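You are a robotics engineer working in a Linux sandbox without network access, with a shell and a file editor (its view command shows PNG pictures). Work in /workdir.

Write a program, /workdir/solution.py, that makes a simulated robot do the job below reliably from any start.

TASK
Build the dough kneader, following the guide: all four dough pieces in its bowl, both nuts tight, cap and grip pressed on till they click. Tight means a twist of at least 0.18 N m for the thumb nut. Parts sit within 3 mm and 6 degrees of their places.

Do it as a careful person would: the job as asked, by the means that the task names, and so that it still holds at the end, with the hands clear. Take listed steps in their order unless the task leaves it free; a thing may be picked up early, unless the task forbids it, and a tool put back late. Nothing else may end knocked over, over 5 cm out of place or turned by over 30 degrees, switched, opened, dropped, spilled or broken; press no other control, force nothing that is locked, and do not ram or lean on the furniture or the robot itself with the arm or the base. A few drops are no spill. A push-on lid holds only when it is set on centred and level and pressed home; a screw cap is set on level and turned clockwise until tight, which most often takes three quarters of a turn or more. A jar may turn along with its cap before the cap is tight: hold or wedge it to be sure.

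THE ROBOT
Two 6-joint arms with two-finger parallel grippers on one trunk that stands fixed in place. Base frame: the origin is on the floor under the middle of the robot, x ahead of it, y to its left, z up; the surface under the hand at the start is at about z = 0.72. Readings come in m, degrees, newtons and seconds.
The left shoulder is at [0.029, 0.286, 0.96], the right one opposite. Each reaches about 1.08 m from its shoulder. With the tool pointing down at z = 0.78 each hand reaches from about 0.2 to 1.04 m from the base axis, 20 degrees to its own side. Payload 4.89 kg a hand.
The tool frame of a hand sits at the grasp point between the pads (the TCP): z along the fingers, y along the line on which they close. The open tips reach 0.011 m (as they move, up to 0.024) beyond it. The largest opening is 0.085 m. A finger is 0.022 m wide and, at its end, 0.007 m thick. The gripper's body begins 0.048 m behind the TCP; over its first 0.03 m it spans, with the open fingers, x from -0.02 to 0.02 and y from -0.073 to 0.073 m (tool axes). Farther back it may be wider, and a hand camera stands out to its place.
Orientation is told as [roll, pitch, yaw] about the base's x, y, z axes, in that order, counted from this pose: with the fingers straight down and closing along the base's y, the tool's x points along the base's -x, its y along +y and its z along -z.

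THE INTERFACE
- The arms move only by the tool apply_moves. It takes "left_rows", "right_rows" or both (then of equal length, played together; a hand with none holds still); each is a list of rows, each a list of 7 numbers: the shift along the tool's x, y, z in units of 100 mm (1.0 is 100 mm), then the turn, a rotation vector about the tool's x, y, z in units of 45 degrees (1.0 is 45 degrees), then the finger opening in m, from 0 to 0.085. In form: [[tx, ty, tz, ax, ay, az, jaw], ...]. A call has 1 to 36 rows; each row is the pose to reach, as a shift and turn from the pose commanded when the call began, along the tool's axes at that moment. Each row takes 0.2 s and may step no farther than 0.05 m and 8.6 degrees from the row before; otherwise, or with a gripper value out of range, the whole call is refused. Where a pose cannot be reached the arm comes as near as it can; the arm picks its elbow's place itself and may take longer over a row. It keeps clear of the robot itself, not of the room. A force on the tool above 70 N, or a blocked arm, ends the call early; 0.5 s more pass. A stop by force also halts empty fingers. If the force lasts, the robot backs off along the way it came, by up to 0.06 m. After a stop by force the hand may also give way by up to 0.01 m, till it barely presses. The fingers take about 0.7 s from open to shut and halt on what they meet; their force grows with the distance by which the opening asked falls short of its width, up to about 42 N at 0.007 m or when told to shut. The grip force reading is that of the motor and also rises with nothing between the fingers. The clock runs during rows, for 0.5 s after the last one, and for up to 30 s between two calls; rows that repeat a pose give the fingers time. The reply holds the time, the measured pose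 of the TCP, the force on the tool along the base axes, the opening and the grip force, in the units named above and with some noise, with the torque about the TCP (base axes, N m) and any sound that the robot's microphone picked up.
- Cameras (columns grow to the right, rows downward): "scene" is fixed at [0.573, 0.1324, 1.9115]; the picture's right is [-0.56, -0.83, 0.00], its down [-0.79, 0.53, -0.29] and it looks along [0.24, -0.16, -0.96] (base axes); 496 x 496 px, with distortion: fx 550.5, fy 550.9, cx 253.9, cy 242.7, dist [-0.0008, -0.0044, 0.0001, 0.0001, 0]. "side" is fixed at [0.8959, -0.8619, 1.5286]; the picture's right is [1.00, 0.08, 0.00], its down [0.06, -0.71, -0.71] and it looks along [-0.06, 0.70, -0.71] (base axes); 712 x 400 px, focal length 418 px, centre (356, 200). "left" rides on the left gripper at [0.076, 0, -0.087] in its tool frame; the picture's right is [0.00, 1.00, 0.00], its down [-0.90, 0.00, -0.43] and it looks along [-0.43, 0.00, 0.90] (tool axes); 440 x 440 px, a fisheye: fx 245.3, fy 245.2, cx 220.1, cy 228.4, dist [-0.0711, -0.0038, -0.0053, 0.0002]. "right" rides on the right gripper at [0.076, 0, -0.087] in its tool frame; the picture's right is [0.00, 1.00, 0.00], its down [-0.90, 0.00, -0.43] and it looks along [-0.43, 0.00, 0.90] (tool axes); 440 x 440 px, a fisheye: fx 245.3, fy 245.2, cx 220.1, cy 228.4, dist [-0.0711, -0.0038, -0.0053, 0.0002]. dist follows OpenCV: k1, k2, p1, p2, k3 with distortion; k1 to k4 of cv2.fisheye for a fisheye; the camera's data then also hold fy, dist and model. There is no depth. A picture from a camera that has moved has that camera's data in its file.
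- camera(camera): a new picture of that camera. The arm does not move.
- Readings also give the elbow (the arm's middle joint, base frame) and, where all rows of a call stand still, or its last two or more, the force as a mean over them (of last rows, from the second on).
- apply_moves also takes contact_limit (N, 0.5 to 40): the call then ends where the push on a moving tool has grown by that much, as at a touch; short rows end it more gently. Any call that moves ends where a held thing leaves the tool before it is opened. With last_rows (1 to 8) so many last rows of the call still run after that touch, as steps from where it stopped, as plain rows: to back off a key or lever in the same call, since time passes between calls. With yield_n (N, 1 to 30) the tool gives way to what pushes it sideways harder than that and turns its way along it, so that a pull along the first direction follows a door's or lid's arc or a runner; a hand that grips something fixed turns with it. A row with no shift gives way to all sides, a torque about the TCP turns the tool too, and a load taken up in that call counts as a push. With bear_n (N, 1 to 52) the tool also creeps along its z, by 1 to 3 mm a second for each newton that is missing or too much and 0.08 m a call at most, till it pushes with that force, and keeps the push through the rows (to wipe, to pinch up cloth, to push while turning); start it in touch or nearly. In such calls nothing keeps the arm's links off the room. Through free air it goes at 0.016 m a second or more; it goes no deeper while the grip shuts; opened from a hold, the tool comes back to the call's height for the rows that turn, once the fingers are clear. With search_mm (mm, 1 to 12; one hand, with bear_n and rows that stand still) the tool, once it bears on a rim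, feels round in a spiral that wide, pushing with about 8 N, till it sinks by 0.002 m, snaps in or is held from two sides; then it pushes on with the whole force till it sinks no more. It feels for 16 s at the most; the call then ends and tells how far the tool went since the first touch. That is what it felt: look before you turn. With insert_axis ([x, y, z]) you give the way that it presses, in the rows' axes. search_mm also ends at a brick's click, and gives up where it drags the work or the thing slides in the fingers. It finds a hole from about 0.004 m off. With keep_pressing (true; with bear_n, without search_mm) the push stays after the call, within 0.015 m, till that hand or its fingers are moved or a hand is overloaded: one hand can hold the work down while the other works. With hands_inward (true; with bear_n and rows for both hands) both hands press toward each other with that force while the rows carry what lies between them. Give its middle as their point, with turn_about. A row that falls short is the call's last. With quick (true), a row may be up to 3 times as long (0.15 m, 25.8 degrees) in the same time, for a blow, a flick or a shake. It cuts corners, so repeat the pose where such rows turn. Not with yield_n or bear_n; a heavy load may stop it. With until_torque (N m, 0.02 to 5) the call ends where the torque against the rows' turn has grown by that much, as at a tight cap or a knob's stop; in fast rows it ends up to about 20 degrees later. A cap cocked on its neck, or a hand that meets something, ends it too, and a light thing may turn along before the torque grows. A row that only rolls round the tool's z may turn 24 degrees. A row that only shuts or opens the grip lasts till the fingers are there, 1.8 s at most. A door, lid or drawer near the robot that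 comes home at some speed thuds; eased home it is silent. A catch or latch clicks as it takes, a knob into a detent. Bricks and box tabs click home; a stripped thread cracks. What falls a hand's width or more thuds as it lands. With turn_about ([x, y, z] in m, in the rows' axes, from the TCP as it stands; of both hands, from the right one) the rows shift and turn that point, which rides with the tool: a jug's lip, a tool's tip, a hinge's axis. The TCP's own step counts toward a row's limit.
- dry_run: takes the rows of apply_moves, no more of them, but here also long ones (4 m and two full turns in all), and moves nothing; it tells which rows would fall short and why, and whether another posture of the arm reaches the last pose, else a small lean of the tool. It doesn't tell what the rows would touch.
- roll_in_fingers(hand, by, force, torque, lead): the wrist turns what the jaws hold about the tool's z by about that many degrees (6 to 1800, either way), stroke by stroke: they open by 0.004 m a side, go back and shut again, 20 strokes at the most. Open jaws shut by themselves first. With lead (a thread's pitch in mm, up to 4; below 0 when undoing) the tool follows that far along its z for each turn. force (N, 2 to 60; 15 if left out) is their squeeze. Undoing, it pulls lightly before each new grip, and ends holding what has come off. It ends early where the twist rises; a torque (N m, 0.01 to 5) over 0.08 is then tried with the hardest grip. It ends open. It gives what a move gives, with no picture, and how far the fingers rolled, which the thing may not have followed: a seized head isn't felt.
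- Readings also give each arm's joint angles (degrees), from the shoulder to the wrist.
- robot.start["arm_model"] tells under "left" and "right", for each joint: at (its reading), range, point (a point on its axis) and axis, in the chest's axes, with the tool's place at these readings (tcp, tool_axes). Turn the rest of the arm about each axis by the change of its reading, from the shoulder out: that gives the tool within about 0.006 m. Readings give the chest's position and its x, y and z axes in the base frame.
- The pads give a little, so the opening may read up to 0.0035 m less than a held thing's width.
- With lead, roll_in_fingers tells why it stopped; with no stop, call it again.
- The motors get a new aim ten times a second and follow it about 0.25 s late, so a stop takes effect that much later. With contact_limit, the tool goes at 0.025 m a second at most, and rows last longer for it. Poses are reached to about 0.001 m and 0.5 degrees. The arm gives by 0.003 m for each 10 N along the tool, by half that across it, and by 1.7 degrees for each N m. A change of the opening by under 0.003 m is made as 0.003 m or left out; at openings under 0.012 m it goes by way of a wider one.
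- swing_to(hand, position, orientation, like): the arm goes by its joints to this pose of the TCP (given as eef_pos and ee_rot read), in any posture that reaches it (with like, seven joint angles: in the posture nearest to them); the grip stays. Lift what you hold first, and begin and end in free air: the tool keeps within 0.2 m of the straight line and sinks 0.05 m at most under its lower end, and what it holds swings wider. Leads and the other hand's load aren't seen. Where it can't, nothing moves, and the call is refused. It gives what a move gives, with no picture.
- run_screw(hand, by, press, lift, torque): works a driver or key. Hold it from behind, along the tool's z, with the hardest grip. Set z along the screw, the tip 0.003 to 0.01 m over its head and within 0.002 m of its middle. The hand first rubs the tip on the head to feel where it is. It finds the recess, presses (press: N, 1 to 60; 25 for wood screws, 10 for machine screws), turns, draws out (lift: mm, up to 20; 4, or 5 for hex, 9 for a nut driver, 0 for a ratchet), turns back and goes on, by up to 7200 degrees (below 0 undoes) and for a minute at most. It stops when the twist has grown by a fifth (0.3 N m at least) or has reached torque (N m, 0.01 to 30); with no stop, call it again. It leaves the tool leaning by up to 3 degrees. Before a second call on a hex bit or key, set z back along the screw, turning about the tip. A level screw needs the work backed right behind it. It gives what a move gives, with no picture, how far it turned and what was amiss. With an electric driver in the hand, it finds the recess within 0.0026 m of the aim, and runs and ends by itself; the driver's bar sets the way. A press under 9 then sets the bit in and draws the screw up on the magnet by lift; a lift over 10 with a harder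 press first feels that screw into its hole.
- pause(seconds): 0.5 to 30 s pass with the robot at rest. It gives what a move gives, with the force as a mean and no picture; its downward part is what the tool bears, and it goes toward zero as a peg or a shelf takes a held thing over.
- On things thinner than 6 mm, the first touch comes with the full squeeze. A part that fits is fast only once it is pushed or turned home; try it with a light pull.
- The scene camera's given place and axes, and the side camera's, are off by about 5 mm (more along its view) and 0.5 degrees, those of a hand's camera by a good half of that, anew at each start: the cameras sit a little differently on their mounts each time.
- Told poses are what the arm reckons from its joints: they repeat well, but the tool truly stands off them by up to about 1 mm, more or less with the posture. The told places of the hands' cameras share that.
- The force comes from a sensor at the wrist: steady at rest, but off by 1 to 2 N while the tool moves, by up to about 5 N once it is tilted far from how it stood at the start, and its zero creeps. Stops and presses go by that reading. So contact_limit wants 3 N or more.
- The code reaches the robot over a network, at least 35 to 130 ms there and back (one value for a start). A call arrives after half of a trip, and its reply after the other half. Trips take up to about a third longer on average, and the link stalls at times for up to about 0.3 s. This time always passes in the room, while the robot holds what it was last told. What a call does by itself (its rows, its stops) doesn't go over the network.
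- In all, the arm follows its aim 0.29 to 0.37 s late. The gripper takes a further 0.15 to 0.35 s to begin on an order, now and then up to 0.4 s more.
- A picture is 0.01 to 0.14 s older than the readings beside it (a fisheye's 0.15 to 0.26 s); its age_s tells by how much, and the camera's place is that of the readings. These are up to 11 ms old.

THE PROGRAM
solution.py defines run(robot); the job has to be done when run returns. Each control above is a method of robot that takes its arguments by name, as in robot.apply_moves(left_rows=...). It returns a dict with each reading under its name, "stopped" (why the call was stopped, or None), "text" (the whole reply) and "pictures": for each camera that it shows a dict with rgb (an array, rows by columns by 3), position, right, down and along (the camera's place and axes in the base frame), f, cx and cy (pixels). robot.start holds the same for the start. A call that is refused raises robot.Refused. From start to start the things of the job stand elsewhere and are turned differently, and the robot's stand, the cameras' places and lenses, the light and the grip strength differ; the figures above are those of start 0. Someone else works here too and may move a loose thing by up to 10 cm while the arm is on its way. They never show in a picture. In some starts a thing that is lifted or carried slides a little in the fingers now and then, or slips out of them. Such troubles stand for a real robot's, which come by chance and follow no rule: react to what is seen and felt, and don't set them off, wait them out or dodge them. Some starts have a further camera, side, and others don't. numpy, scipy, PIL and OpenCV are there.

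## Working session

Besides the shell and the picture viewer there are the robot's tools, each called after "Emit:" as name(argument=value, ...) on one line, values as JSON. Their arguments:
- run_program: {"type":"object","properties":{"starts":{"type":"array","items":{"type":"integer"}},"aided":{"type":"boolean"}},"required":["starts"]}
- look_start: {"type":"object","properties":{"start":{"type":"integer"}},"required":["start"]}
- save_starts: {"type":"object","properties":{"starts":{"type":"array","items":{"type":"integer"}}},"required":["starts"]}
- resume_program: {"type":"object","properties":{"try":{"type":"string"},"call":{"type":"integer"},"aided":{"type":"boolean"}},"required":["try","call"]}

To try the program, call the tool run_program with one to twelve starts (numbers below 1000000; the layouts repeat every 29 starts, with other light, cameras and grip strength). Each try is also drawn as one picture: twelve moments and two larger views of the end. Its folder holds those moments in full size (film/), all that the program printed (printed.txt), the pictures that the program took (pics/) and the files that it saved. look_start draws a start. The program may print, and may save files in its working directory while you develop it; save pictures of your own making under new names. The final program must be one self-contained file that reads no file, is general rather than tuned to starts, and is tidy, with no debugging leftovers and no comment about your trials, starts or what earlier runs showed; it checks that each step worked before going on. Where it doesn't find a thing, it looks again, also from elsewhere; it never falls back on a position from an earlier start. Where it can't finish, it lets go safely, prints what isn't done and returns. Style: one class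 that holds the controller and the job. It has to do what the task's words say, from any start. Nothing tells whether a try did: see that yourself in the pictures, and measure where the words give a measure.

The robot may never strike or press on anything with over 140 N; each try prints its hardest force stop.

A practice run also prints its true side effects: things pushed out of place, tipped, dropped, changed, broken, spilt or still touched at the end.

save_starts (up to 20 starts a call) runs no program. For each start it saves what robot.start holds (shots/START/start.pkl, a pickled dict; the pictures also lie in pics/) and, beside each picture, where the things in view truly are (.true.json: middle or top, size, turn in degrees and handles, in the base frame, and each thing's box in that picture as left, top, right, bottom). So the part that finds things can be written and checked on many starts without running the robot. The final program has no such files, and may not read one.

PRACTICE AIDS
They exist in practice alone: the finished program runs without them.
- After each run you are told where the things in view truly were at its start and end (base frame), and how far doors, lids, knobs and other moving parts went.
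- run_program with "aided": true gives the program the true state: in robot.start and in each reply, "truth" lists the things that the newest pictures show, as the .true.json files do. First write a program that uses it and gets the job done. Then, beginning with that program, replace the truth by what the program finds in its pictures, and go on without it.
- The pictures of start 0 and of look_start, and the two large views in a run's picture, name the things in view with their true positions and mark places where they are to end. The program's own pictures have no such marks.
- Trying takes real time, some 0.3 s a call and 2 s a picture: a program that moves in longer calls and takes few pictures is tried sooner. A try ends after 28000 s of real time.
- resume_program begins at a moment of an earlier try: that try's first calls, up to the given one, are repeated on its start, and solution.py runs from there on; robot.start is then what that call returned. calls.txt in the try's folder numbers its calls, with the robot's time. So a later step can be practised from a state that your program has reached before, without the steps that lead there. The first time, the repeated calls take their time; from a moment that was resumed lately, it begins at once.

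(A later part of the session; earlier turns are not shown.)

```bash
cd /workdir && ls && wc -l src/*.py dev/*.py && cat tools/build.sh && ls runs | tail -20
```

```text
dev
pics
runs
shots
solution.py
src
start0
tools
v
   291 src/a_geom.py
   228 src/b_vis.py
    94 src/c_map.py
   166 src/d_find.py
   241 src/d_plan.py
   830 src/e_ctl.py
    87 dev/dims.py
     6 dev/dimv.py
    41 dev/e1.py
    42 dev/e2.py
    45 dev/e3.py
    53 dev/e4.py
    28 dev/e5.py
     6 dev/e6.py
    14 dev/g1.py
    12 dev/g2.py
   108 dev/lib0.py
    66 dev/vis0.py
   151 dev/z_dev.py
    27 dev/z_survey.py
  2536 total
#!/bin/bash
cd /workdir
if [ "$1" = final ]; then cat src/*.py > solution.py; else cat src/*.py dev/z_dev.py > solution.py; fi
python -m py_compile solution.py && rm -rf __pycache__ && wc -l solution.py
016_start3
017_start3
018_start30
018_start34
018_start36
018_start55
019_start36
019_start55
020_start30
020_start34
020_start38
020_start43
020_start44
020_start53
021_start60
021_start62
021_start64
021_start66
021_start68
021_start70
```

```bash
cd /workdir && cat src/a_geom.py src/b_vis.py
```

```text
"""Builds the dough kneader, following its guide.

The parts are found by fitting their outlines to pictures of the hand cameras. Grasps and paths are
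planned against a height map of what was found, and each step is checked by touch and by sight.
Lengths are in metres and angles in degrees, except that shapes are written in millimetres.
"""
import contextlib
import functools
import itertools
from types import SimpleNamespace

import cv2
import numpy as np
from scipy.spatial import cKDTree
from scipy.spatial.transform import Rotation

MM = 0.001
X, Y, Z = np.eye(3)
HANDS = ("right", "left")
OTHER = {"right": "left", "left": "right"}
TABLE_HEIGHT = 0.72
BOARD_SIZE = np.array([0.33, 0.88, 0.009])


# ---------------------------------------------------------------- poses (4 x 4 matrices)

def frame(position=(0, 0, 0), axes=np.eye(3)):
    pose = np.eye(4)
    pose[:3, :3], pose[:3, 3] = axes, position
    return pose


def shift(x, y, z):
    return frame((x, y, z))


def turn(axis, degrees):
    return frame(axes=cv2.Rodrigues(np.radians(degrees) * np.asarray(axis, float))[0])


def inverse(pose):
    return frame(-pose[:3, :3].T @ pose[:3, 3], pose[:3, :3].T)


def carry(pose, points):
    return points @ pose[:3, :3].T + pose[:3, 3]


def rotation_vector(pose):
    return Rotation.from_matrix(pose[:3, :3]).as_rotvec(degrees=True)


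def unit(vectors):
    return vectors / (np.linalg.norm(vectors, axis=-1, keepdims=True) + 1e-12)


def dot(a, b):
    return np.sum(a * b, -1)


def angle_between(a, b):
    return np.degrees(np.arccos(np.clip(dot(unit(a), unit(b)), -1, 1)))


def heading(vector):
    return np.degrees(np.arctan2(vector[1], vector[0]))


def lean(pose):
    return angle_between(pose[:3, 2], Z)


def aligned(pose, axis):
    """The pose, turned the shortest way about its origin so that its z lies along the axis."""
    normal = np.cross(pose[:3, 2], axis)
    swing = turn(unit(normal), angle_between(pose[:3, 2], axis))
    return frame(pose[:3, 3], (swing @ pose)[:3, :3])


def flat(vector):
    return vector * [1, 1, 0]


def lattice(*ranges):
    return np.stack(np.meshgrid(*ranges, indexing="ij"), -1)


# ---------------------------------------------------------------- shapes

def lathe(*levels, x=0, hole=False):
    """A round solid, from levels of (height, radius)."""
    rows = [(z, x, r, r) for z, r in levels]
    return SimpleNamespace(levels=np.array(rows) * MM, round=True, hole=hole)


def block(*levels, hole=False):
    """A square solid, from levels of (height, first x, last x, half width)."""
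    rows = [(z, (a + b) / 2, abs(b - a) / 2, half) for z, a, b, half in levels]
    return SimpleNamespace(levels=np.array(rows) * MM, round=False, hole=hole)


def inside(solids, points):
    result = np.zeros(points.shape[:-1], bool)
    for solid in solids:
        heights = solid.levels[:, 0]
        margin = 0.05 * MM if solid.hole else -0.05 * MM
        within = (points[..., 2] > heights[0] - margin) & (points[..., 2] < heights[-1] + margin)
        x, y, z = points[within].T
        middle, half_x, half_y = (np.interp(z, heights, column) for column in solid.levels.T[1:])
        if solid.round:
            within[within] = np.hypot(x - middle, y) < half_x + margin
        else:
            within[within] = (abs(x - middle) < half_x + margin) & (abs(y) < half_y + margin)
        result = result & ~within if solid.hole else result | within
    return result


def mesh_edges(solid, step):
    """The edges of a solid's mesh: their two ends and the normals of the two faces that meet."""
    z, middle, half_x, half_y = solid.levels.T[..., None]
    if solid.round:
        sides = int(np.clip(2 * np.pi * half_x.max() / step, 28, 120))
        angles = np.arange(sides) * 2 * np.pi / sides
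        across, along = np.cos(angles), np.sin(angles)
    else:
        across, along = np.array([[1, -1, -1, 1], [1, 1, -1, -1]])
    corner = np.stack([middle + half_x * across, half_y * along, z + 0 * across], -1)
    following = np.roll(corner, -1, 1)
    side = following - corner
    faces = unit(np.cross(side[:-1] + side[1:], np.diff(corner, axis=0)))
    lid = np.broadcast_to(Z, faces[:1].shape)
    closed = np.concatenate([-lid, faces, lid])
    rings = np.stack([corner, following, closed[:-1], closed[1:]], -2)
    ribs = np.stack([corner[:-1], corner[1:], np.roll(faces, 1, 1), faces], -2)
    return np.concatenate([rings, ribs]).reshape(-1, 4, 3)


def shape(*solids, step=2 * MM, lumps=0):
    """Solids (a hole cuts those before it), with samples of their edges and of their surface.

    `lumps` is by how many pixels the real outline may stray from theirs.
    """
    edges = np.concatenate([mesh_edges(solid, step) for solid in solids])
    lengths = np.linalg.norm(edges[:, 1] - edges[:, 0], axis=1)
    counts = np.ceil(lengths / step).astype(int)
    start, end, first, second = np.repeat(edges, counts, 0).transpose(1, 0, 2)
    part = np.concatenate([(np.arange(n) + 0.5) / n for n in counts])[:, None]
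    points = start + part * (end - start)
    around = inside(solids, points[:, None] + 0.3 * MM * lattice(*[(-1, 1)] * 3).reshape(-1, 3))
    real = around.any(1) & ~around.all(1)
    low, high = points[real].min(0), points[real].max(0)
    grid = lattice(*(np.arange(a + step / 4, b, step) for a, b in zip(low, high)))
    full = np.pad(inside(solids, grid), 1)
    core = np.all([np.roll(full, way, axis) for way in (-1, 1) for axis in range(3)], 0)
    cloud = np.concatenate([points[real], grid[(full & ~core)[1:-1, 1:-1, 1:-1]]])
    return SimpleNamespace(
        solids=solids, points=points[real], spans=((end - start) / np.repeat(counts, counts)[:, None])[real],
        first=first[real], second=second[real], sharp=(dot(first, second) < 0.7)[real],
        lumps=lumps, cloud=cloud, centre=(low + high) / 2, radius=np.linalg.norm(high - low) / 2)


def blade(side):
    return block((2.5, 12 * side, 52.6 * side, 2.5), (17.2, 12 * side, 55.3 * side, 2.5),
                 (39.7, 47.6 * side, 59.4 * side, 2.5))


POST_X, POST_RADIUS, CRANK_PIN_X = 106, 8.9, 61
SHAPES = {
    "board": shape(block((0, -165, 165, 440), (9, -165, 165, 440)), step=8 * MM),
    "base": shape(
        block((0, -100, 100, 55), (6, -100, 100, 55)), block((6, -123.8, 123.8, 79.4), (17.9, -123.3, 123.3, 78.9)),
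        lathe((17.9, 69.5), (25.7, 68.8)), lathe((17.9, 64.7), (25.7, 68), hole=True),
        *[lathe((17.9, POST_RADIUS), (114, POST_RADIUS), (114, 3.2), (138, 3.2), x=x) for x in (-POST_X, POST_X)],
        step=3 * MM),
    "bowl": shape(
        lathe((0, 62), (80, 84.7)), lathe((3.5, 59.5), (80, 82), hole=True), lathe((3.5, 3), (19.5, 3)), step=3 * MM),
    "paddle": shape(
        lathe((0, 16), (18, 12.8), (18, 7.1), (113, 7.1)), blade(1), blade(-1),
        block((113, -4.4, 4.4, 4.4), (126, -4.4, 4.4, 4.4)), lathe((126, 2.1), (135.6, 2.1))),
    "dough": shape(
        lathe(*[(17 - 17 * np.cos(a), 20 * np.sin(a)) for a in np.radians(np.arange(10, 171, 16))]), lumps=3),
    "bar": shape(
        block((0, -122, 122, 20), (11.7, -122, 122, 20)), lathe((0, 11.7), (11.7, 11.7), hole=True),
        *[lathe((0, 4.4), (11.7, 4.4), x=x, hole=True) for x in (-POST_X, POST_X)], step=3 * MM),
    "nut": shape(lathe((0, 8.9), (5, 8.9), (5, 13.9), (18, 13.9)), lathe((0, 3.8), (18, 3.8), hole=True)),
    "bush": shape(lathe((0, 10.5), (11, 10.5), (11, 17), (21, 17)), lathe((0, 8.2), (21, 7.3), hole=True)),
    "crank": shape(
        block((0, -14, 75, 13), (14.1, -14, 75, 13)), block((0, -4.7, 4.7, 4.7), (14.1, -4.7, 4.7, 4.7), hole=True),
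        lathe((14.1, 3.4), (35.2, 3.4), x=CRANK_PIN_X)),
    "cap": shape(
        lathe((0, 11), (11.7, 11), (14.2, 6.5), (15, 1)), lathe((0, 3.8), (9, 2.5), hole=True), step=1.5 * MM),
    "grip": shape(lathe((0, 10.8), (36, 13.4), (43.2, 7.7)), lathe((0, 5.6), (22, 3.6), hole=True)),
}


# ---------------------------------------------------------------- the robot's build

UPPER_ARM, FOREARM, WRIST_OFFSET, WRIST_LINK, TOOL_LENGTH = 0.425, 0.392, 0.134, 0.1, 0.242
JOINT_LIMITS = np.array([[-160, -90, 9, -60, 15, -170], [160, 108, 155, 268, 165, 170]])
CAMERA_PLACE = np.array([0.076, 0, -0.087])
CAMERA_PITCH = 25.5
TOOL_DOWN = turn(Y, 180)


def arm_side(hand):
    """+1 for the right arm and -1 for the left, and where its first two joint axes cross."""
    side = 1 if hand == "right" else -1
    return side, np.array([0.06, -0.42 * side, 0.96])


def arm_pose(hand, joints):
    """The tool's pose, and the elbow and the wrist's joints, at these joint angles."""
    side, shoulder = arm_side(hand)
    pan, lift, bend, wrist, swing, roll = np.radians(joints)
    out = np.array([np.cos(pan), side * np.sin(pan), 0])
    across = side * np.array([-out[1], out[0], 0])
    elbow = shoulder + UPPER_ARM * (np.sin(lift) * out + np.cos(lift) * Z)
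    first = elbow + FOREARM * (np.sin(lift + bend) * out + np.cos(lift + bend) * Z)
    pitch = lift + bend - wrist
    link = np.cos(pitch) * out - np.sin(pitch) * Z
    second = first + WRIST_OFFSET * across
    third = second + WRIST_LINK * link
    z = np.cos(swing) * across - np.sin(swing) * (np.cos(pitch) * Z + np.sin(pitch) * out)
    x = -np.cos(roll) * link - side * np.sin(roll) * np.cross(z, link)
    tool = frame(third + TOOL_LENGTH * z, np.stack([x, np.cross(z, x), z], 1))
    return tool, np.array([elbow, first, second, third])


def arm_joints(hand, tools):
    """The joint angles for tool poses, elbow up. Out of reach they are not within the limits."""
    side, shoulder = arm_side(hand)
    x, y, z, position = np.moveaxis(tools[..., :3, :], -1, 0)
    third = position - TOOL_LENGTH * z - shoulder
    radius = np.hypot(third[..., 0], third[..., 1])
    pan = np.arctan2(third[..., 1], third[..., 0]) - side * np.arcsin(WRIST_OFFSET / np.maximum(radius, 0.25))
    out = np.stack([np.cos(pan), np.sin(pan), 0 * pan], -1)
    pitch = np.arctan2(-dot(z, out), -z[..., 2])
    link = np.cos(pitch)[..., None] * out - np.sin(pitch)[..., None] * Z
    first = third - WRIST_LINK * link
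    ahead, above = dot(first, out), first[..., 2]
    cosine = (ahead ** 2 + above ** 2 - UPPER_ARM ** 2 - FOREARM ** 2) / (2 * UPPER_ARM * FOREARM)
    bend = np.arccos(np.clip(cosine, -1, 1)) * (radius > 0.25)
    lift = np.arctan2(ahead, above) - np.arctan2(FOREARM * np.sin(bend), UPPER_ARM + FOREARM * cosine)
    swing = np.arccos(np.clip(side * np.cross(out, z)[..., 2], -1, 1))
    roll = side * np.arctan2(dot(link, y), -dot(link, x))
    return np.degrees(np.stack([side * pan, lift, bend, lift + bend - pitch, swing, roll], -1))


def within_limits(joints):
    return np.all((joints >= JOINT_LIMITS[0]) & (joints <= JOINT_LIMITS[1]), -1)


def reach_to(hand, points):
    return np.linalg.norm((points - arm_side(hand)[1])[..., :2], axis=-1)


def nearer_hand(point):
    return min(HANDS, key=lambda hand: reach_to(hand, point))


def fingertip(opening):
    """How far the fingertips reach beyond the TCP."""
    return np.interp(opening, [0, 0.03, 0.05, 0.07, 0.085], [0.0241, 0.0237, 0.021, 0.0165, 0.0111])


def finger_pieces(opening):
    """The pad and the linkage of each finger, as convex pieces: corners in the tool's frame."""
    inner, tip = opening / 2 / MM, fingertip(opening) / MM
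    knee_y, knee_z = np.interp(opening, [0, 0.085], [64, 73]), np.interp(opening, [0, 0.085], [-56, -84])
    outlines = [
        (11, [(inner, tip), (inner + 8, tip), (inner + 13, tip - 38), (inner, tip - 38)]),
        (19, [(inner + 6, tip - 33), (inner + 31, tip - 38), (knee_y, knee_z), (12, -80)])]
    return [np.array([(x, side * y, z) for x in (-half, half) for y, z in outline]) * MM
            for side in (-1, 1) for half, outline in outlines]


def body_pieces():
    """The gripper's body, the box on its back and its camera, like finger_pieces."""
    boxes = [(-20, 20, 38, -100, -46), (-38, 38, 38, -200, -100), (-56, -30, 19, -118, -78), (30, 102, 15, -122, -79)]
    return [np.array([(x, y, z) for x in (x0, x1) for y, z in ((-half, z0), (half, z0), (half, z1), (-half, z1))]) * MM
            for x0, x1, half, z0, z1 in boxes]


def skin(piece, step):
    """Points on the faces of a six-sided piece."""
    corners = piece.reshape(2, 4, 3)[:, [0, 1, 3, 2]].reshape(2, 2, 2, 3)
    counts = [int(np.linalg.norm(np.diff(corners, axis=k), axis=-1).max() / step) + 2 for k in range(3)]
    parts = lattice(*(np.linspace(0, 1, n) for n in counts)).reshape(-1, 3)
    parts = parts[((parts == 0) | (parts == 1)).any(1)]
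    weights = np.stack([1 - parts, parts], -1)
    return np.einsum("ni,nj,nk,ijkd->nd", *weights.transpose(1, 0, 2), corners)


# ---------------------------------------------------------------- pictures

LEAST_MATCH = 0.36
SIGHT_STEPS = np.array([0.5, 1, 2, 3.5, 5, 7, 10, 13, 17, 22, 28, 35, 44, 55, 68, 84, 104, 130]) * MM


def make_mount():
    """How a hand's camera truly sits against its told place, and how well that is known."""
    return SimpleNamespace(pose=np.eye(4), certainty=np.diag(20 * np.repeat([0.003, 0.005], 3) ** -2.0))


def make_view(picture, tool=None, opening=None, mount=None):
    """A picture with its camera. A hand camera's told place is corrected by the shared `mount`."""
    told = frame(picture["position"], np.stack([picture[k] for k in ("right", "down", "along")], 1))
    rgb = np.asarray(picture["rgb"], np.uint8)
    view = SimpleNamespace(
        told=told, mount=mount or make_mount(),
        image=cv2.GaussianBlur(rgb.astype(np.float32), (0, 0), 0.6),
        fisheye=picture.get("model") == "fisheye", dist=picture.get("dist", np.zeros(4)),
        focal=np.array([picture["f"], picture.get("fy", picture["f"])]),
        middle=np.array([picture["cx"], picture["cy"]]), usable=np.zeros(rgb.shape[:2], np.uint8))
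    view.usable[3:-3, 3:-3] = 1
    if view.fisheye:
        pixels = lattice(np.arange(rgb.shape[0]), np.arange(rgb.shape[1]))[..., ::-1]
        view.usable[np.linalg.norm(pixels - view.middle, axis=-1) > 0.96 * picture["f"]] = 0
        gripper = np.concatenate([skin(piece, 1.5 * MM) for piece in finger_pieces(opening) + body_pieces()[:1]])
        columns, rows = project(view, carry(tool, gripper)).clip(0, len(rgb) - 1).astype(int).T
        view.usable[rows, columns] = 0
        view.usable = cv2.erode(view.usable, np.ones((9, 9), np.uint8))
    return view


def camera_pose(view):
    return view.told @ view.mount.pose


def project(view, points):
    camera = camera_pose(view)
    local = (points - camera[:3, 3]) @ camera[:3, :3]
    off_axis = np.hypot(local[..., 0], local[..., 1]) + 1e-12
    if view.fisheye:
        spread, terms = np.arctan2(off_axis, local[..., 2]), view.dist[:4]
    else:
        spread, terms = np.minimum(off_axis / np.maximum(local[..., 2], 1e-6), 2), view.dist[:2]
    bent = spread * np.polyval([*terms[::-1], 1], spread ** 2)
    return view.middle + view.focal * local[..., :2] * (bent / off_axis)[..., None]


def sample(image, pixels):
    return cv2.remap(image, pixels.astype(np.float32), None, cv2.INTER_LINEAR)


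def in_picture(view, pixels):
    height, width = view.usable.shape
    columns, rows = np.moveaxis(np.rint(pixels).astype(int), -1, 0)
    return view.usable[rows.clip(0, height - 1), columns.clip(0, width - 1)] > 0


def hidden(thing, points, eye):
    """Which points the thing hides from the eye."""
    local, eye = carry(inverse(thing.pose), points), carry(inverse(thing.pose), eye)
    ways = unit(eye - local)
    to_centre = thing.shape.centre - local
    ahead = dot(to_centre, ways)
    passing = np.linalg.norm(to_centre - np.maximum(ahead, 0)[:, None] * ways, axis=1) < thing.shape.radius
    if passing.any():
        steps = SIGHT_STEPS[SIGHT_STEPS < ahead.max() + thing.shape.radius]
        rays = local[passing, None] + steps[:, None] * ways[passing, None]
        passing[passing] = inside(thing.shape.solids, rays).any(1)
    return passing


def outline(thing, eye, others=()):
    """Indices of the edge samples that show from the eye: sharp edges and silhouettes."""
    form = thing.shape
    ways = carry(inverse(thing.pose), eye) - form.points
    grazing = dot(ways, form.first) * dot(ways, form.second) < 0
    shown = np.flatnonzero(form.sharp | grazing)
    for cover in (thing, *(other for other in others if other is not thing)):
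        if len(shown):
            shown = shown[~hidden(cover, carry(thing.pose, form.points[shown]), eye)]
    return shown


def find_edges(view, pixels, normals, width):
    """For each point, the offset along its normal to the likeliest edge, and that edge's support (0 to 1)."""
    offsets = np.arange(-int(2.5 * width + 2), int(2.5 * width + 2) + 0.1, 0.5)
    line = pixels[:, None] + offsets[:, None] * normals[:, None]
    aside = (normals[:, ::-1] * [1, -1])[:, None]
    before, middle, after = (sample(view.image, line + k * aside) for k in (-1, 0, 1))
    profile = (before + middle + after) / 3
    across = np.linalg.norm(profile[:, 2:] - profile[:, :-2], axis=2)
    along = np.linalg.norm(after - before, axis=2)[:, 2:-2] / 2
    slope = across[:, 1:-1]
    contrast = np.maximum(slope - along - 1, 0) / (profile[:, 2:-2].mean(2) + 40)
    peak = (slope >= across[:, :-2]) & (slope > across[:, 2:])
    rise, bend = across[:, :-2] - across[:, 2:], across[:, :-2] - 2 * slope + across[:, 2:]
    places = offsets[2:-2] + 0.25 * np.clip(rise / np.minimum(bend, -1e-6), -1, 1)
    support = peak * contrast / (contrast + 0.06) * np.exp(-0.5 * (places / width) ** 2)
    best = np.arange(len(pixels)), support.argmax(1)
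    return places[best], support[best]


def edge_terms(thing, view, shown, width):
    """How the thing's edges lie against the picture's, and how that changes as they move."""
    points = carry(thing.pose, thing.shape.points[shown])
    pixels = project(view, points + 1e-4 * np.eye(4, 3, -1)[:, None])
    seen = in_picture(view, pixels[0])
    if seen.sum() < 5:
        return None
    slopes = (pixels[1:] - pixels[0])[:, seen] / 1e-4
    spans = np.einsum("nk,knd->nd", thing.shape.spans[shown][seen] @ thing.pose[:3, :3].T, slopes)
    normals = unit(spans)[:, ::-1] * [1, -1]
    offsets, support = find_edges(view, pixels[0, seen], normals, max(width, thing.shape.lumps))
    return SimpleNamespace(
        points=points[seen], slopes=np.einsum("nd,knd->nk", normals, slopes), offsets=offsets,
        support=support, lengths=np.minimum(np.linalg.norm(spans, axis=1), 4))


def twist_slopes(terms, pivot):
    """The edges' change with a shift and with a turn about the pivot."""
    return np.hstack([terms.slopes, np.cross(terms.points - pivot, terms.slopes)])


def twisted(pose, twist, pivot):
    return frame(pivot + twist[:3]) @ turn(twist[3:], np.degrees(1)) @ frame(-pivot) @ pose


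def centre(thing):
    return carry(thing.pose, thing.shape.centre)


def in_sight(thing, view):
    return in_picture(view, project(view, carry(thing.pose, thing.shape.points[::20]))).mean() > 0.2


def make_thing(kind, pose, lost=False):
    """A thing: where it is and which hand saw it, how well it matched, and how far the job has got with it."""
    return SimpleNamespace(kind=kind, shape=SHAPES[kind], pose=pose, hand=None, lost=lost, score=0.0, match=0.0,
                           least_match=0.3 if kind == "dough" else LEAST_MATCH,
                           tried=[], alarmed=False, placed=False, fast=False, done=False)


def double(thing):
    return make_thing(thing.kind, thing.pose)


def fit(thing, views, widths=(6, 3, 1.5, 1), others=(), freedom=np.eye(6), give=(0.01, 0.3), riders=()):
    """Moves the thing, and its riders with it, till the edges lie on those of the pictures, and rates the match.

    `freedom` holds, as columns, the twists that it may make; `give` is the shift (m) and the turn
    (radians) that are plausible from where it starts.
    """
    stiffness = np.diag(np.repeat(give, 3) ** -2.0) * 20
    group, moved = (thing, *riders), np.zeros(6)
    for width in widths:
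        shown = [(member, view, outline(member, camera_pose(view)[:3, 3], (*others, *group)))
                 for member in group for view in views]
        for _ in range(2):
            pivot, normal, pull = centre(thing), stiffness.copy(), -stiffness @ moved
            found = [terms for sight in shown if (terms := edge_terms(*sight, width))]
            for terms in found:
                slopes = twist_slopes(terms, pivot)
                weighted = slopes.T * terms.support ** 2 * terms.lengths / width
                normal += weighted @ slopes
                pull += weighted @ terms.offsets
            twist = freedom @ np.linalg.solve(freedom.T @ normal @ freedom, freedom.T @ pull)
            for member in group:
                member.pose = twisted(member.pose, twist, pivot)
            moved += twist
    length = sum(terms.lengths.sum() for terms in found)
    thing.match = sum(terms.support @ terms.lengths for terms in found) / max(length, 20)
    thing.score = (thing.match - 0.25) * length
    return thing


def calibrate(thing, views, widths, others=()):
    """Fits a thing and the mount of the camera that took the views together. The board stays level on the table."""
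    mount, moved = views[0].mount, np.zeros(6)
    stiffness = np.zeros((12, 12))
    stiffness[:6, :6], stiffness[6:, 6:] = np.diag(np.repeat([0.003, 0.03], 3) ** -2.0), mount.certainty
    if thing.kind == "board":
        stiffness[2:5, 2:5] = 1e14 * np.eye(3)
    for width in widths:
        shown = [outline(thing, camera_pose(view)[:3, 3], others) for view in views]
        for _ in range(2):
            pivot, normal, pull = centre(thing), stiffness.copy(), -stiffness[:, 6:] @ moved
            for view, indices in zip(views, shown):
                terms, camera = edge_terms(thing, view, indices, width), camera_pose(view)
                if terms:
                    own = -twist_slopes(terms, camera[:3, 3]) @ np.kron(np.eye(2), camera[:3, :3])
                    slopes = np.hstack([twist_slopes(terms, pivot), own])
                    weighted = slopes.T * terms.support ** 2 * terms.lengths / width
                    normal += weighted @ slopes
                    pull += weighted @ terms.offsets
            twist = np.linalg.solve(normal, pull)
            thing.pose = twisted(thing.pose, twist[:6], pivot)
            mount.pose = mount.pose @ twisted(np.eye(4), twist[6:], np.zeros(3))
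            moved += twist[6:]
    mount.certainty = np.linalg.inv(np.linalg.inv(normal)[6:, 6:])


def find_board(views):
    """The work board: a grey rectangle in a surround of wood. Its x points away from the robot."""
    cell = 0.01
    reach = np.arange(-1.3, 1.3, cell)
    points = lattice(reach, reach, [TABLE_HEIGHT])[:, :, 0]
    total, count = np.zeros((2, len(reach), len(reach)), np.float32)
    for view in views:
        pixels = project(view, points)
        colour, seen = sample(cv2.blur(view.image, (3, 3)), pixels) + 5, in_picture(view, pixels)
        total += seen * np.clip((np.log(colour[..., 0] / colour[..., 2]) - 0.4) / 0.2, -1, 1)
        count += seen
    wooden = total / np.maximum(count, 1)
    depth, length = np.rint(BOARD_SIZE[:2] / cell).astype(int)
    ahead = (points[..., 0] > 0.4) & (points[..., 0] < 1.1) & (abs(points[..., 1]) < 0.5)
    choices = []
    for yaw in np.arange(-90, 90, 1.5):
        spun = carry(turn(Z, yaw), points)
        turned = sample(wooden, (spun[..., 1::-1] - reach[0]) / cell)
        core, inner, outer = (cv2.boxFilter(turned, -1, (length + k, depth + k), normalize=False) for k in (-8, 0, 8))
        score = np.where(ahead, (outer - inner) - (inner - core) - 0.2 * core, -np.inf)
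        place = np.unravel_index(score.argmax(), score.shape)
        choices.append((score[place], frame(spun[place]) @ turn(Z, yaw)))
    board = make_thing("board", max(choices, key=lambda choice: choice[0])[1])
    return fit(board, views, (5, 3, 2), freedom=np.eye(6)[:, [0, 1, 5]])
```

```bash
cd /workdir && cat src/c_map.py src/d_find.py
```

```text
# ---------------------------------------------------------------- the height map

CELL = 2 * MM
MAP_CORNER = np.array([-0.42, -0.76])
MAP_CELLS = (400, 760)
GUIDE_HALF_WIDTH, GUIDE_SLOPE, GUIDE_HEIGHT = 0.215, 1.7, 0.28
CLUTTER_GAP, CLUTTER_HEIGHT = 0.07, 0.12


def map_points():
    return lattice(*(corner + CELL * np.arange(n) for corner, n in zip(MAP_CORNER, MAP_CELLS)))


def map_cells(local):
    cells = np.rint((local[..., :2] - MAP_CORNER) / CELL).astype(int)
    return cells[..., 0].clip(0, MAP_CELLS[0] - 1), cells[..., 1].clip(0, MAP_CELLS[1] - 1)


def ground_heights():
    """In the board's frame: the floor that parts rest on, room for the guide, and room for clutter further out."""
    x, y = np.moveaxis(map_points(), -1, 0)
    floor = BOARD_SIZE[2] * ((abs(x) < BOARD_SIZE[0] / 2) & (abs(y) < BOARD_SIZE[1] / 2))
    guide = np.clip((x - BOARD_SIZE[0] / 2) * GUIDE_SLOPE, 0, GUIDE_HEIGHT) * (abs(y) < GUIDE_HALF_WIDTH)
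    clutter = np.clip((abs(y) - BOARD_SIZE[1] / 2 - CLUTTER_GAP) * 2.5, 0, CLUTTER_HEIGHT)
    return np.maximum.accumulate([floor, guide, clutter]).astype(np.float32)


FLOOR, BARE_GROUND, WARY_GROUND = ground_heights()


def widened(heights, margin):
    size = 2 * round(margin / CELL) + 1
    return cv2.dilate(heights, cv2.getStructuringElement(cv2.MORPH_ELLIPSE, (size, size)))


def lowest(thing):
    return carry(thing.pose, thing.shape.points)[:, 2].min()


def top_of(thing):
    return thing.shape.cloud[:, 2].max()


def footprint(board, thing):
    return map_cells(carry(inverse(board.pose) @ thing.pose, thing.shape.cloud))


def make_relief(board, ground, things):
    """Heights of all that stands about, widened a little for close work and more for travel."""
    heights = ground.copy()
    to_board = inverse(board.pose)
    for thing in things:
        local = carry(to_board @ thing.pose, thing.shape.cloud)
        np.maximum.at(heights, map_cells(local), local[:, 2].astype(np.float32))
    return SimpleNamespace(
        board=board, to_board=to_board, exact=heights, near=widened(heights, 4 * MM), far=widened(heights, 22 * MM) + 15 * MM)


def headroom(relief, heights, points):
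    local = carry(relief.to_board, points)
    return np.min(local[..., 2] - heights[map_cells(local)])


BODY_POINTS = np.concatenate([skin(piece, 10 * MM) for piece in body_pieces()])
ARM_RADIUS = 62 * MM
ARM_SHELL = np.array([(0, 0, -52)] + [(35 * np.cos(a), 35 * np.sin(a), -38) for a in np.arange(6) * np.pi / 3]) * MM


def hand_points(*openings):
    """Points on the gripper at these openings, in the tool's frame."""
    return np.concatenate([skin(piece, 6 * MM) for opening in openings for piece in finger_pieces(opening)] + [BODY_POINTS])


def arm_axis(tool, links):
    """Points along the middle of the arm, from the elbow to the gripper's body."""
    links = np.vstack([links, carry(tool, -0.2 * Z)])
    return np.linspace(links[:-1], links[1:], 7).reshape(-1, 3)


def arm_clearance(hand, joints, points, relief, heights):
    """The least height of the arm, and of these points of its tool, over the relief."""
    tool, links = arm_pose(hand, joints)
    shell = arm_axis(tool, links)[:, None] + ARM_SHELL
    return min(headroom(relief, heights, carry(tool, points)), headroom(relief, relief.far, shell))


def arm_hull(hand, joints, points):
    """Points on the arm, and these points of its tool, in the base frame."""
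    tool, links = arm_pose(hand, joints)
    axis = np.vstack([np.linspace(arm_side(hand)[1], links[0], 8), arm_axis(tool, links)])
    ball = ARM_RADIUS * unit(lattice(*[(-1, 0, 1)] * 3).reshape(-1, 3))
    return np.concatenate([carry(tool, points), (axis[:, None] + ball).reshape(-1, 3)])


# ---------------------------------------------------------------- finding parts

# How each part may rest (turns about its x and then its y), and after how many degrees it looks the same.
RESTS = {
    "base": [(0, 0, 180)], "bowl": [(0, 0, 0)], "dough": [(0, 0, 0)], "bar": [(0, 0, 180), (90, 0, 180)],
    "paddle": [(0, 0, 180), (96, 0, 360)],
    "crank": [(0, 0, 360), (90, 0, 360), (-90, 0, 360), (180, -16, 360), (0, -90, 360)],
    "nut": [(0, 0, 0), (180, 0, 0), (90, 0, 360), (48, 0, 360)],
    "bush": [(0, 0, 0), (180, 0, 0), (90, 0, 360), (60, 0, 360)],
    "cap": [(0, 0, 0), (180, 0, 0), (90, 0, 360)],
    "grip": [(0, 0, 0), (180, 0, 0), (86, 0, 360)],
}
# The logarithms of brightness, red to green and green to blue against the board, and how much they vary.
COLOURS = {
    "base": ((-0.25, 0.85, 0), (0.5, 0.35, 0.2)), "bar": ((-0.25, 0.85, 0), (0.5, 0.35, 0.2)),
    "bowl": ((0, 0, 0), (0.6, 0.2, 0.2)), "paddle": ((0.05, 0.03, 0), (0.5, 0.15, 0.15)),
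    "crank": ((0.2, 0, -0.05), (0.5, 0.12, 0.15)), "dough": ((0.35, 0.02, 0), (0.25, 0.1, 0.15)),
    "nut": ((-1.05, 0.02, -0.07), (0.35, 0.12, 0.15)), "bush": ((-0.4, 0.23, 0.95), (0.6, 0.15, 0.35)),
    "cap": ((-0.35, 0.95, 0), (0.4, 0.3, 0.2)), "grip": ((0, 0.23, 0.33), (0.35, 0.15, 0.16)),
}
ROUND = ("bowl", "nut", "bush", "cap", "grip")
LAYER = 4 * MM


def resting(kind, about_x, about_y, yaw):
    """The part's pose at rest on a floor at z = 0, with its middle over the origin."""
    axes = turn(Z, yaw) @ turn(Y, about_y) @ turn(X, about_x)
    middle = carry(axes, SHAPES[kind].centre)
    return shift(-middle[0], -middle[1], -carry(axes, SHAPES[kind].points)[:, 2].min()) @ axes


def rest_poses(kind):
    step = min(np.degrees(6 * MM / SHAPES[kind].radius), 20)
    return [resting(kind, about_x, about_y, yaw) for about_x, about_y, period in RESTS[kind]
            for yaw in np.linspace(0, period, int(period / step) or 1, endpoint=False)]


def settled(thing, placed):
    """The thing's pose, upright where it stands nearly so on the floor, and a round one with its x level."""
    pose = thing.pose
    if thing.kind == "dough" or (not placed and thing.shape.radius < 0.03 and lean(pose) < 4):
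        pose = aligned(pose, Z)
    if thing.kind in ROUND and 4 < lean(pose) < 176:
        pose = pose @ turn(Z, heading(pose[2, :2]) - 90)
    return frame(centre(thing) - carry(pose, thing.shape.centre)) @ pose


def board_colour(board, view):
    points = carry(board.pose, lattice(*(np.linspace(-0.45, 0.45, 40) * size for size in BOARD_SIZE[:2]), [BOARD_SIZE[2]])[:, :, 0])
    pixels = project(view, points)
    colours = sample(view.image, pixels)[in_picture(view, pixels)] + 3
    colours = colours[colours[:, 0] < 1.4 * colours[:, 2]]
    return np.median(colours, 0) if len(colours) > 20 else np.array([150, 150, 140], np.float32)


def make_mosaic(board, views, low, high):
    """The views laid over a window of the map, from which colours and edges at any height are read."""
    first, last = map_cells(np.array(low)), map_cells(np.array(high))
    window = np.s_[first[0]:last[0] + 1, first[1]:last[1] + 1]
    floor = cv2.GaussianBlur(FLOOR, (0, 0), 4)[window]
    mosaic = SimpleNamespace(board=board, views=views, window=window, layers={},
                             floor=np.dstack([map_points()[window], floor]))
    total, weights = 0, 1e-6
    for view in views:
        colour, weight = laid_flat(mosaic, view, 12 * MM)
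        total, weights = total + weight[..., None] * (colour + 3) / board_colour(board, view), weights + weight
    red, green, blue = np.moveaxis(np.log(total / weights[..., None] + 0.01), -1, 0)
    mosaic.colour = np.dstack([np.log((np.exp(red) + np.exp(green) + np.exp(blue)) / 3), red - green, green - blue])
    return mosaic


def laid_flat(mosaic, view, height):
    """The view's colours at this height over the mosaic's floor, and how well it sees each place."""
    rows, columns = mosaic.floor.shape[:2]
    coarse = cv2.resize(mosaic.floor, (columns // 3, rows // 3), interpolation=cv2.INTER_LINEAR)
    points = carry(mosaic.board.pose, coarse + height * Z)
    pixels = project(view, points)
    weight = in_picture(view, pixels) * np.clip(unit(camera_pose(view)[:3, 3] - points)[..., 2] - 0.55, 0, 0.3)
    pixels, weight = (cv2.resize(grid.astype(np.float32), (columns, rows)) for grid in (pixels, weight))
    return sample(view.image, pixels), weight


def edge_layer(mosaic, level):
    """Edges on which the views agree at this level, as cosine and sine of twice their direction."""
    if level not in mosaic.layers:
        total, weights = 0, 0.05
        for view in mosaic.views:
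            colour, weight = laid_flat(mosaic, view, level * LAYER)
            colour = cv2.log(cv2.GaussianBlur(colour, (0, 0), 0.7) + 30)
            by_x, by_y = (cv2.Sobel(colour, -1, *order, scale=1 / 8) for order in ((0, 1), (1, 0)))
            xx, yy, xy = (cv2.transform(a * b, np.ones((1, 3))) for a, b in ((by_x, by_x), (by_y, by_y), (by_x, by_y)))
            total = total + np.stack([xx - yy, 2 * xy]) * (weight / (xx + yy + 0.06 ** 2))
            weights = weights + weight
        mosaic.layers[level] = np.pad(total / weights, ((0, 0), (80, 80), (80, 80)))
    return mosaic.layers[level]


def edge_response(mosaic, kind, rest):
    """At each place of the mosaic, how well the edges suit the part resting so, on all of its sides."""
    model = make_thing(kind, rest)
    shown = outline(model, 3.0 * Z)
    points, spans = carry(rest, model.shape.points[shown]), model.shape.spans[shown] @ rest[:3, :3].T
    order = np.argsort(np.arctan2(points[:, 1], points[:, 0]))
    lengths = np.cumsum((np.hypot(*spans.T[:2]) * (points[:, 2] < 0.09))[order])
    sectors = order[np.searchsorted(lengths, (np.arange(60) + 0.5) / 60 * lengths[-1])].reshape(6, -1)
    rows, columns = mosaic.floor.shape[:2]
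    responses = np.zeros((len(sectors), rows, columns), np.float32)
    for picks, response in zip(sectors, responses):
        for point, span in zip(points[picks], spans[picks]):
            row, column = np.rint(point[:2] / CELL).astype(int) + 80
            layer = edge_layer(mosaic, round(point[2] / LAYER))[:, row:row + rows, column:column + columns]
            twice = 2 * np.arctan2(span[1], span[0])
            for channel, factor in zip(layer, (-np.cos(twice), -np.sin(twice))):
                cv2.scaleAdd(channel, factor / len(picks), response, response)
    return (responses.mean(0) + responses.min(0)) / 2


def colour_likeness(mosaic, kind):
    mean, spread = COLOURS[kind]
    likeness = np.exp(-0.5 * np.sum(((mosaic.colour - mean) / spread) ** 2, -1)).astype(np.float32)
    return cv2.GaussianBlur(likeness, (0, 0), min(0.25 * SHAPES[kind].radius / CELL, 8))


def best_fit(guesses, views, others):
    """The guess that fits best: all get a rough fit, and the better ones a fine one."""
    guesses = sorted((fit(guess, views, (5, 3), others) for guess in guesses), key=lambda guess: -guess.score)
    return max((fit(guess, views, (2, 1), others) for guess in guesses[:5]), key=lambda guess: guess.score)


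def distinct(finds, gap):
    """The finds that keep this gap from all that are listed before them."""
    kept = []
    for find in finds:
        if all(np.linalg.norm(centre(find) - centre(better)) > gap for better in kept):
            kept.append(find)
    return kept


def search(mosaic, kind, known, places=4, tries=7):
    """The likeliest finds of a kind of part apart from the known things, best first, each with its rating."""
    board = mosaic.board
    taken = make_relief(board, BARE_GROUND - FLOOR, known).near[mosaic.window] > 0.008
    likeness = colour_likeness(mosaic, kind)
    rests = rest_poses(kind)
    responses = np.array([edge_response(mosaic, kind, rest).astype(np.float16) for rest in rests])
    rating = responses.max(0).astype(np.float32) * (0.25 + likeness) * ~taken
    finds = []
    for _ in range(places):
        peak = np.unravel_index(rating.argmax(), rating.shape)
        if rating[peak] <= 0:
            break
        apart = np.linalg.norm(mosaic.floor - mosaic.floor[peak], axis=-1)
        nearby, spots, guesses = responses[:, apart < 4 * CELL], mosaic.floor[apart < 4 * CELL], []
        for k in np.argsort(-nearby.max(1)):
            pose = board.pose @ frame(spots[nearby[k].argmax()]) @ rests[k]
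            if len(guesses) < tries and all(np.trace(pose[:3, :3].T @ other.pose[:3, :3]) < 2.55 for other in guesses):
                guesses.append(make_thing(kind, pose))
        views = sorted((view for view in mosaic.views if in_sight(guesses[0], view)),
                       key=lambda view: np.linalg.norm(camera_pose(view)[:3, 3] - centre(guesses[0])))[:5]
        if views:
            finds.append(best_fit(guesses, views, known))
            finds[-1].rating = finds[-1].match * (0.25 + likeness[peak])
        rating[apart < 0.022] = 0
    return distinct(sorted(finds, key=lambda find: -find.rating), 0.015)
```

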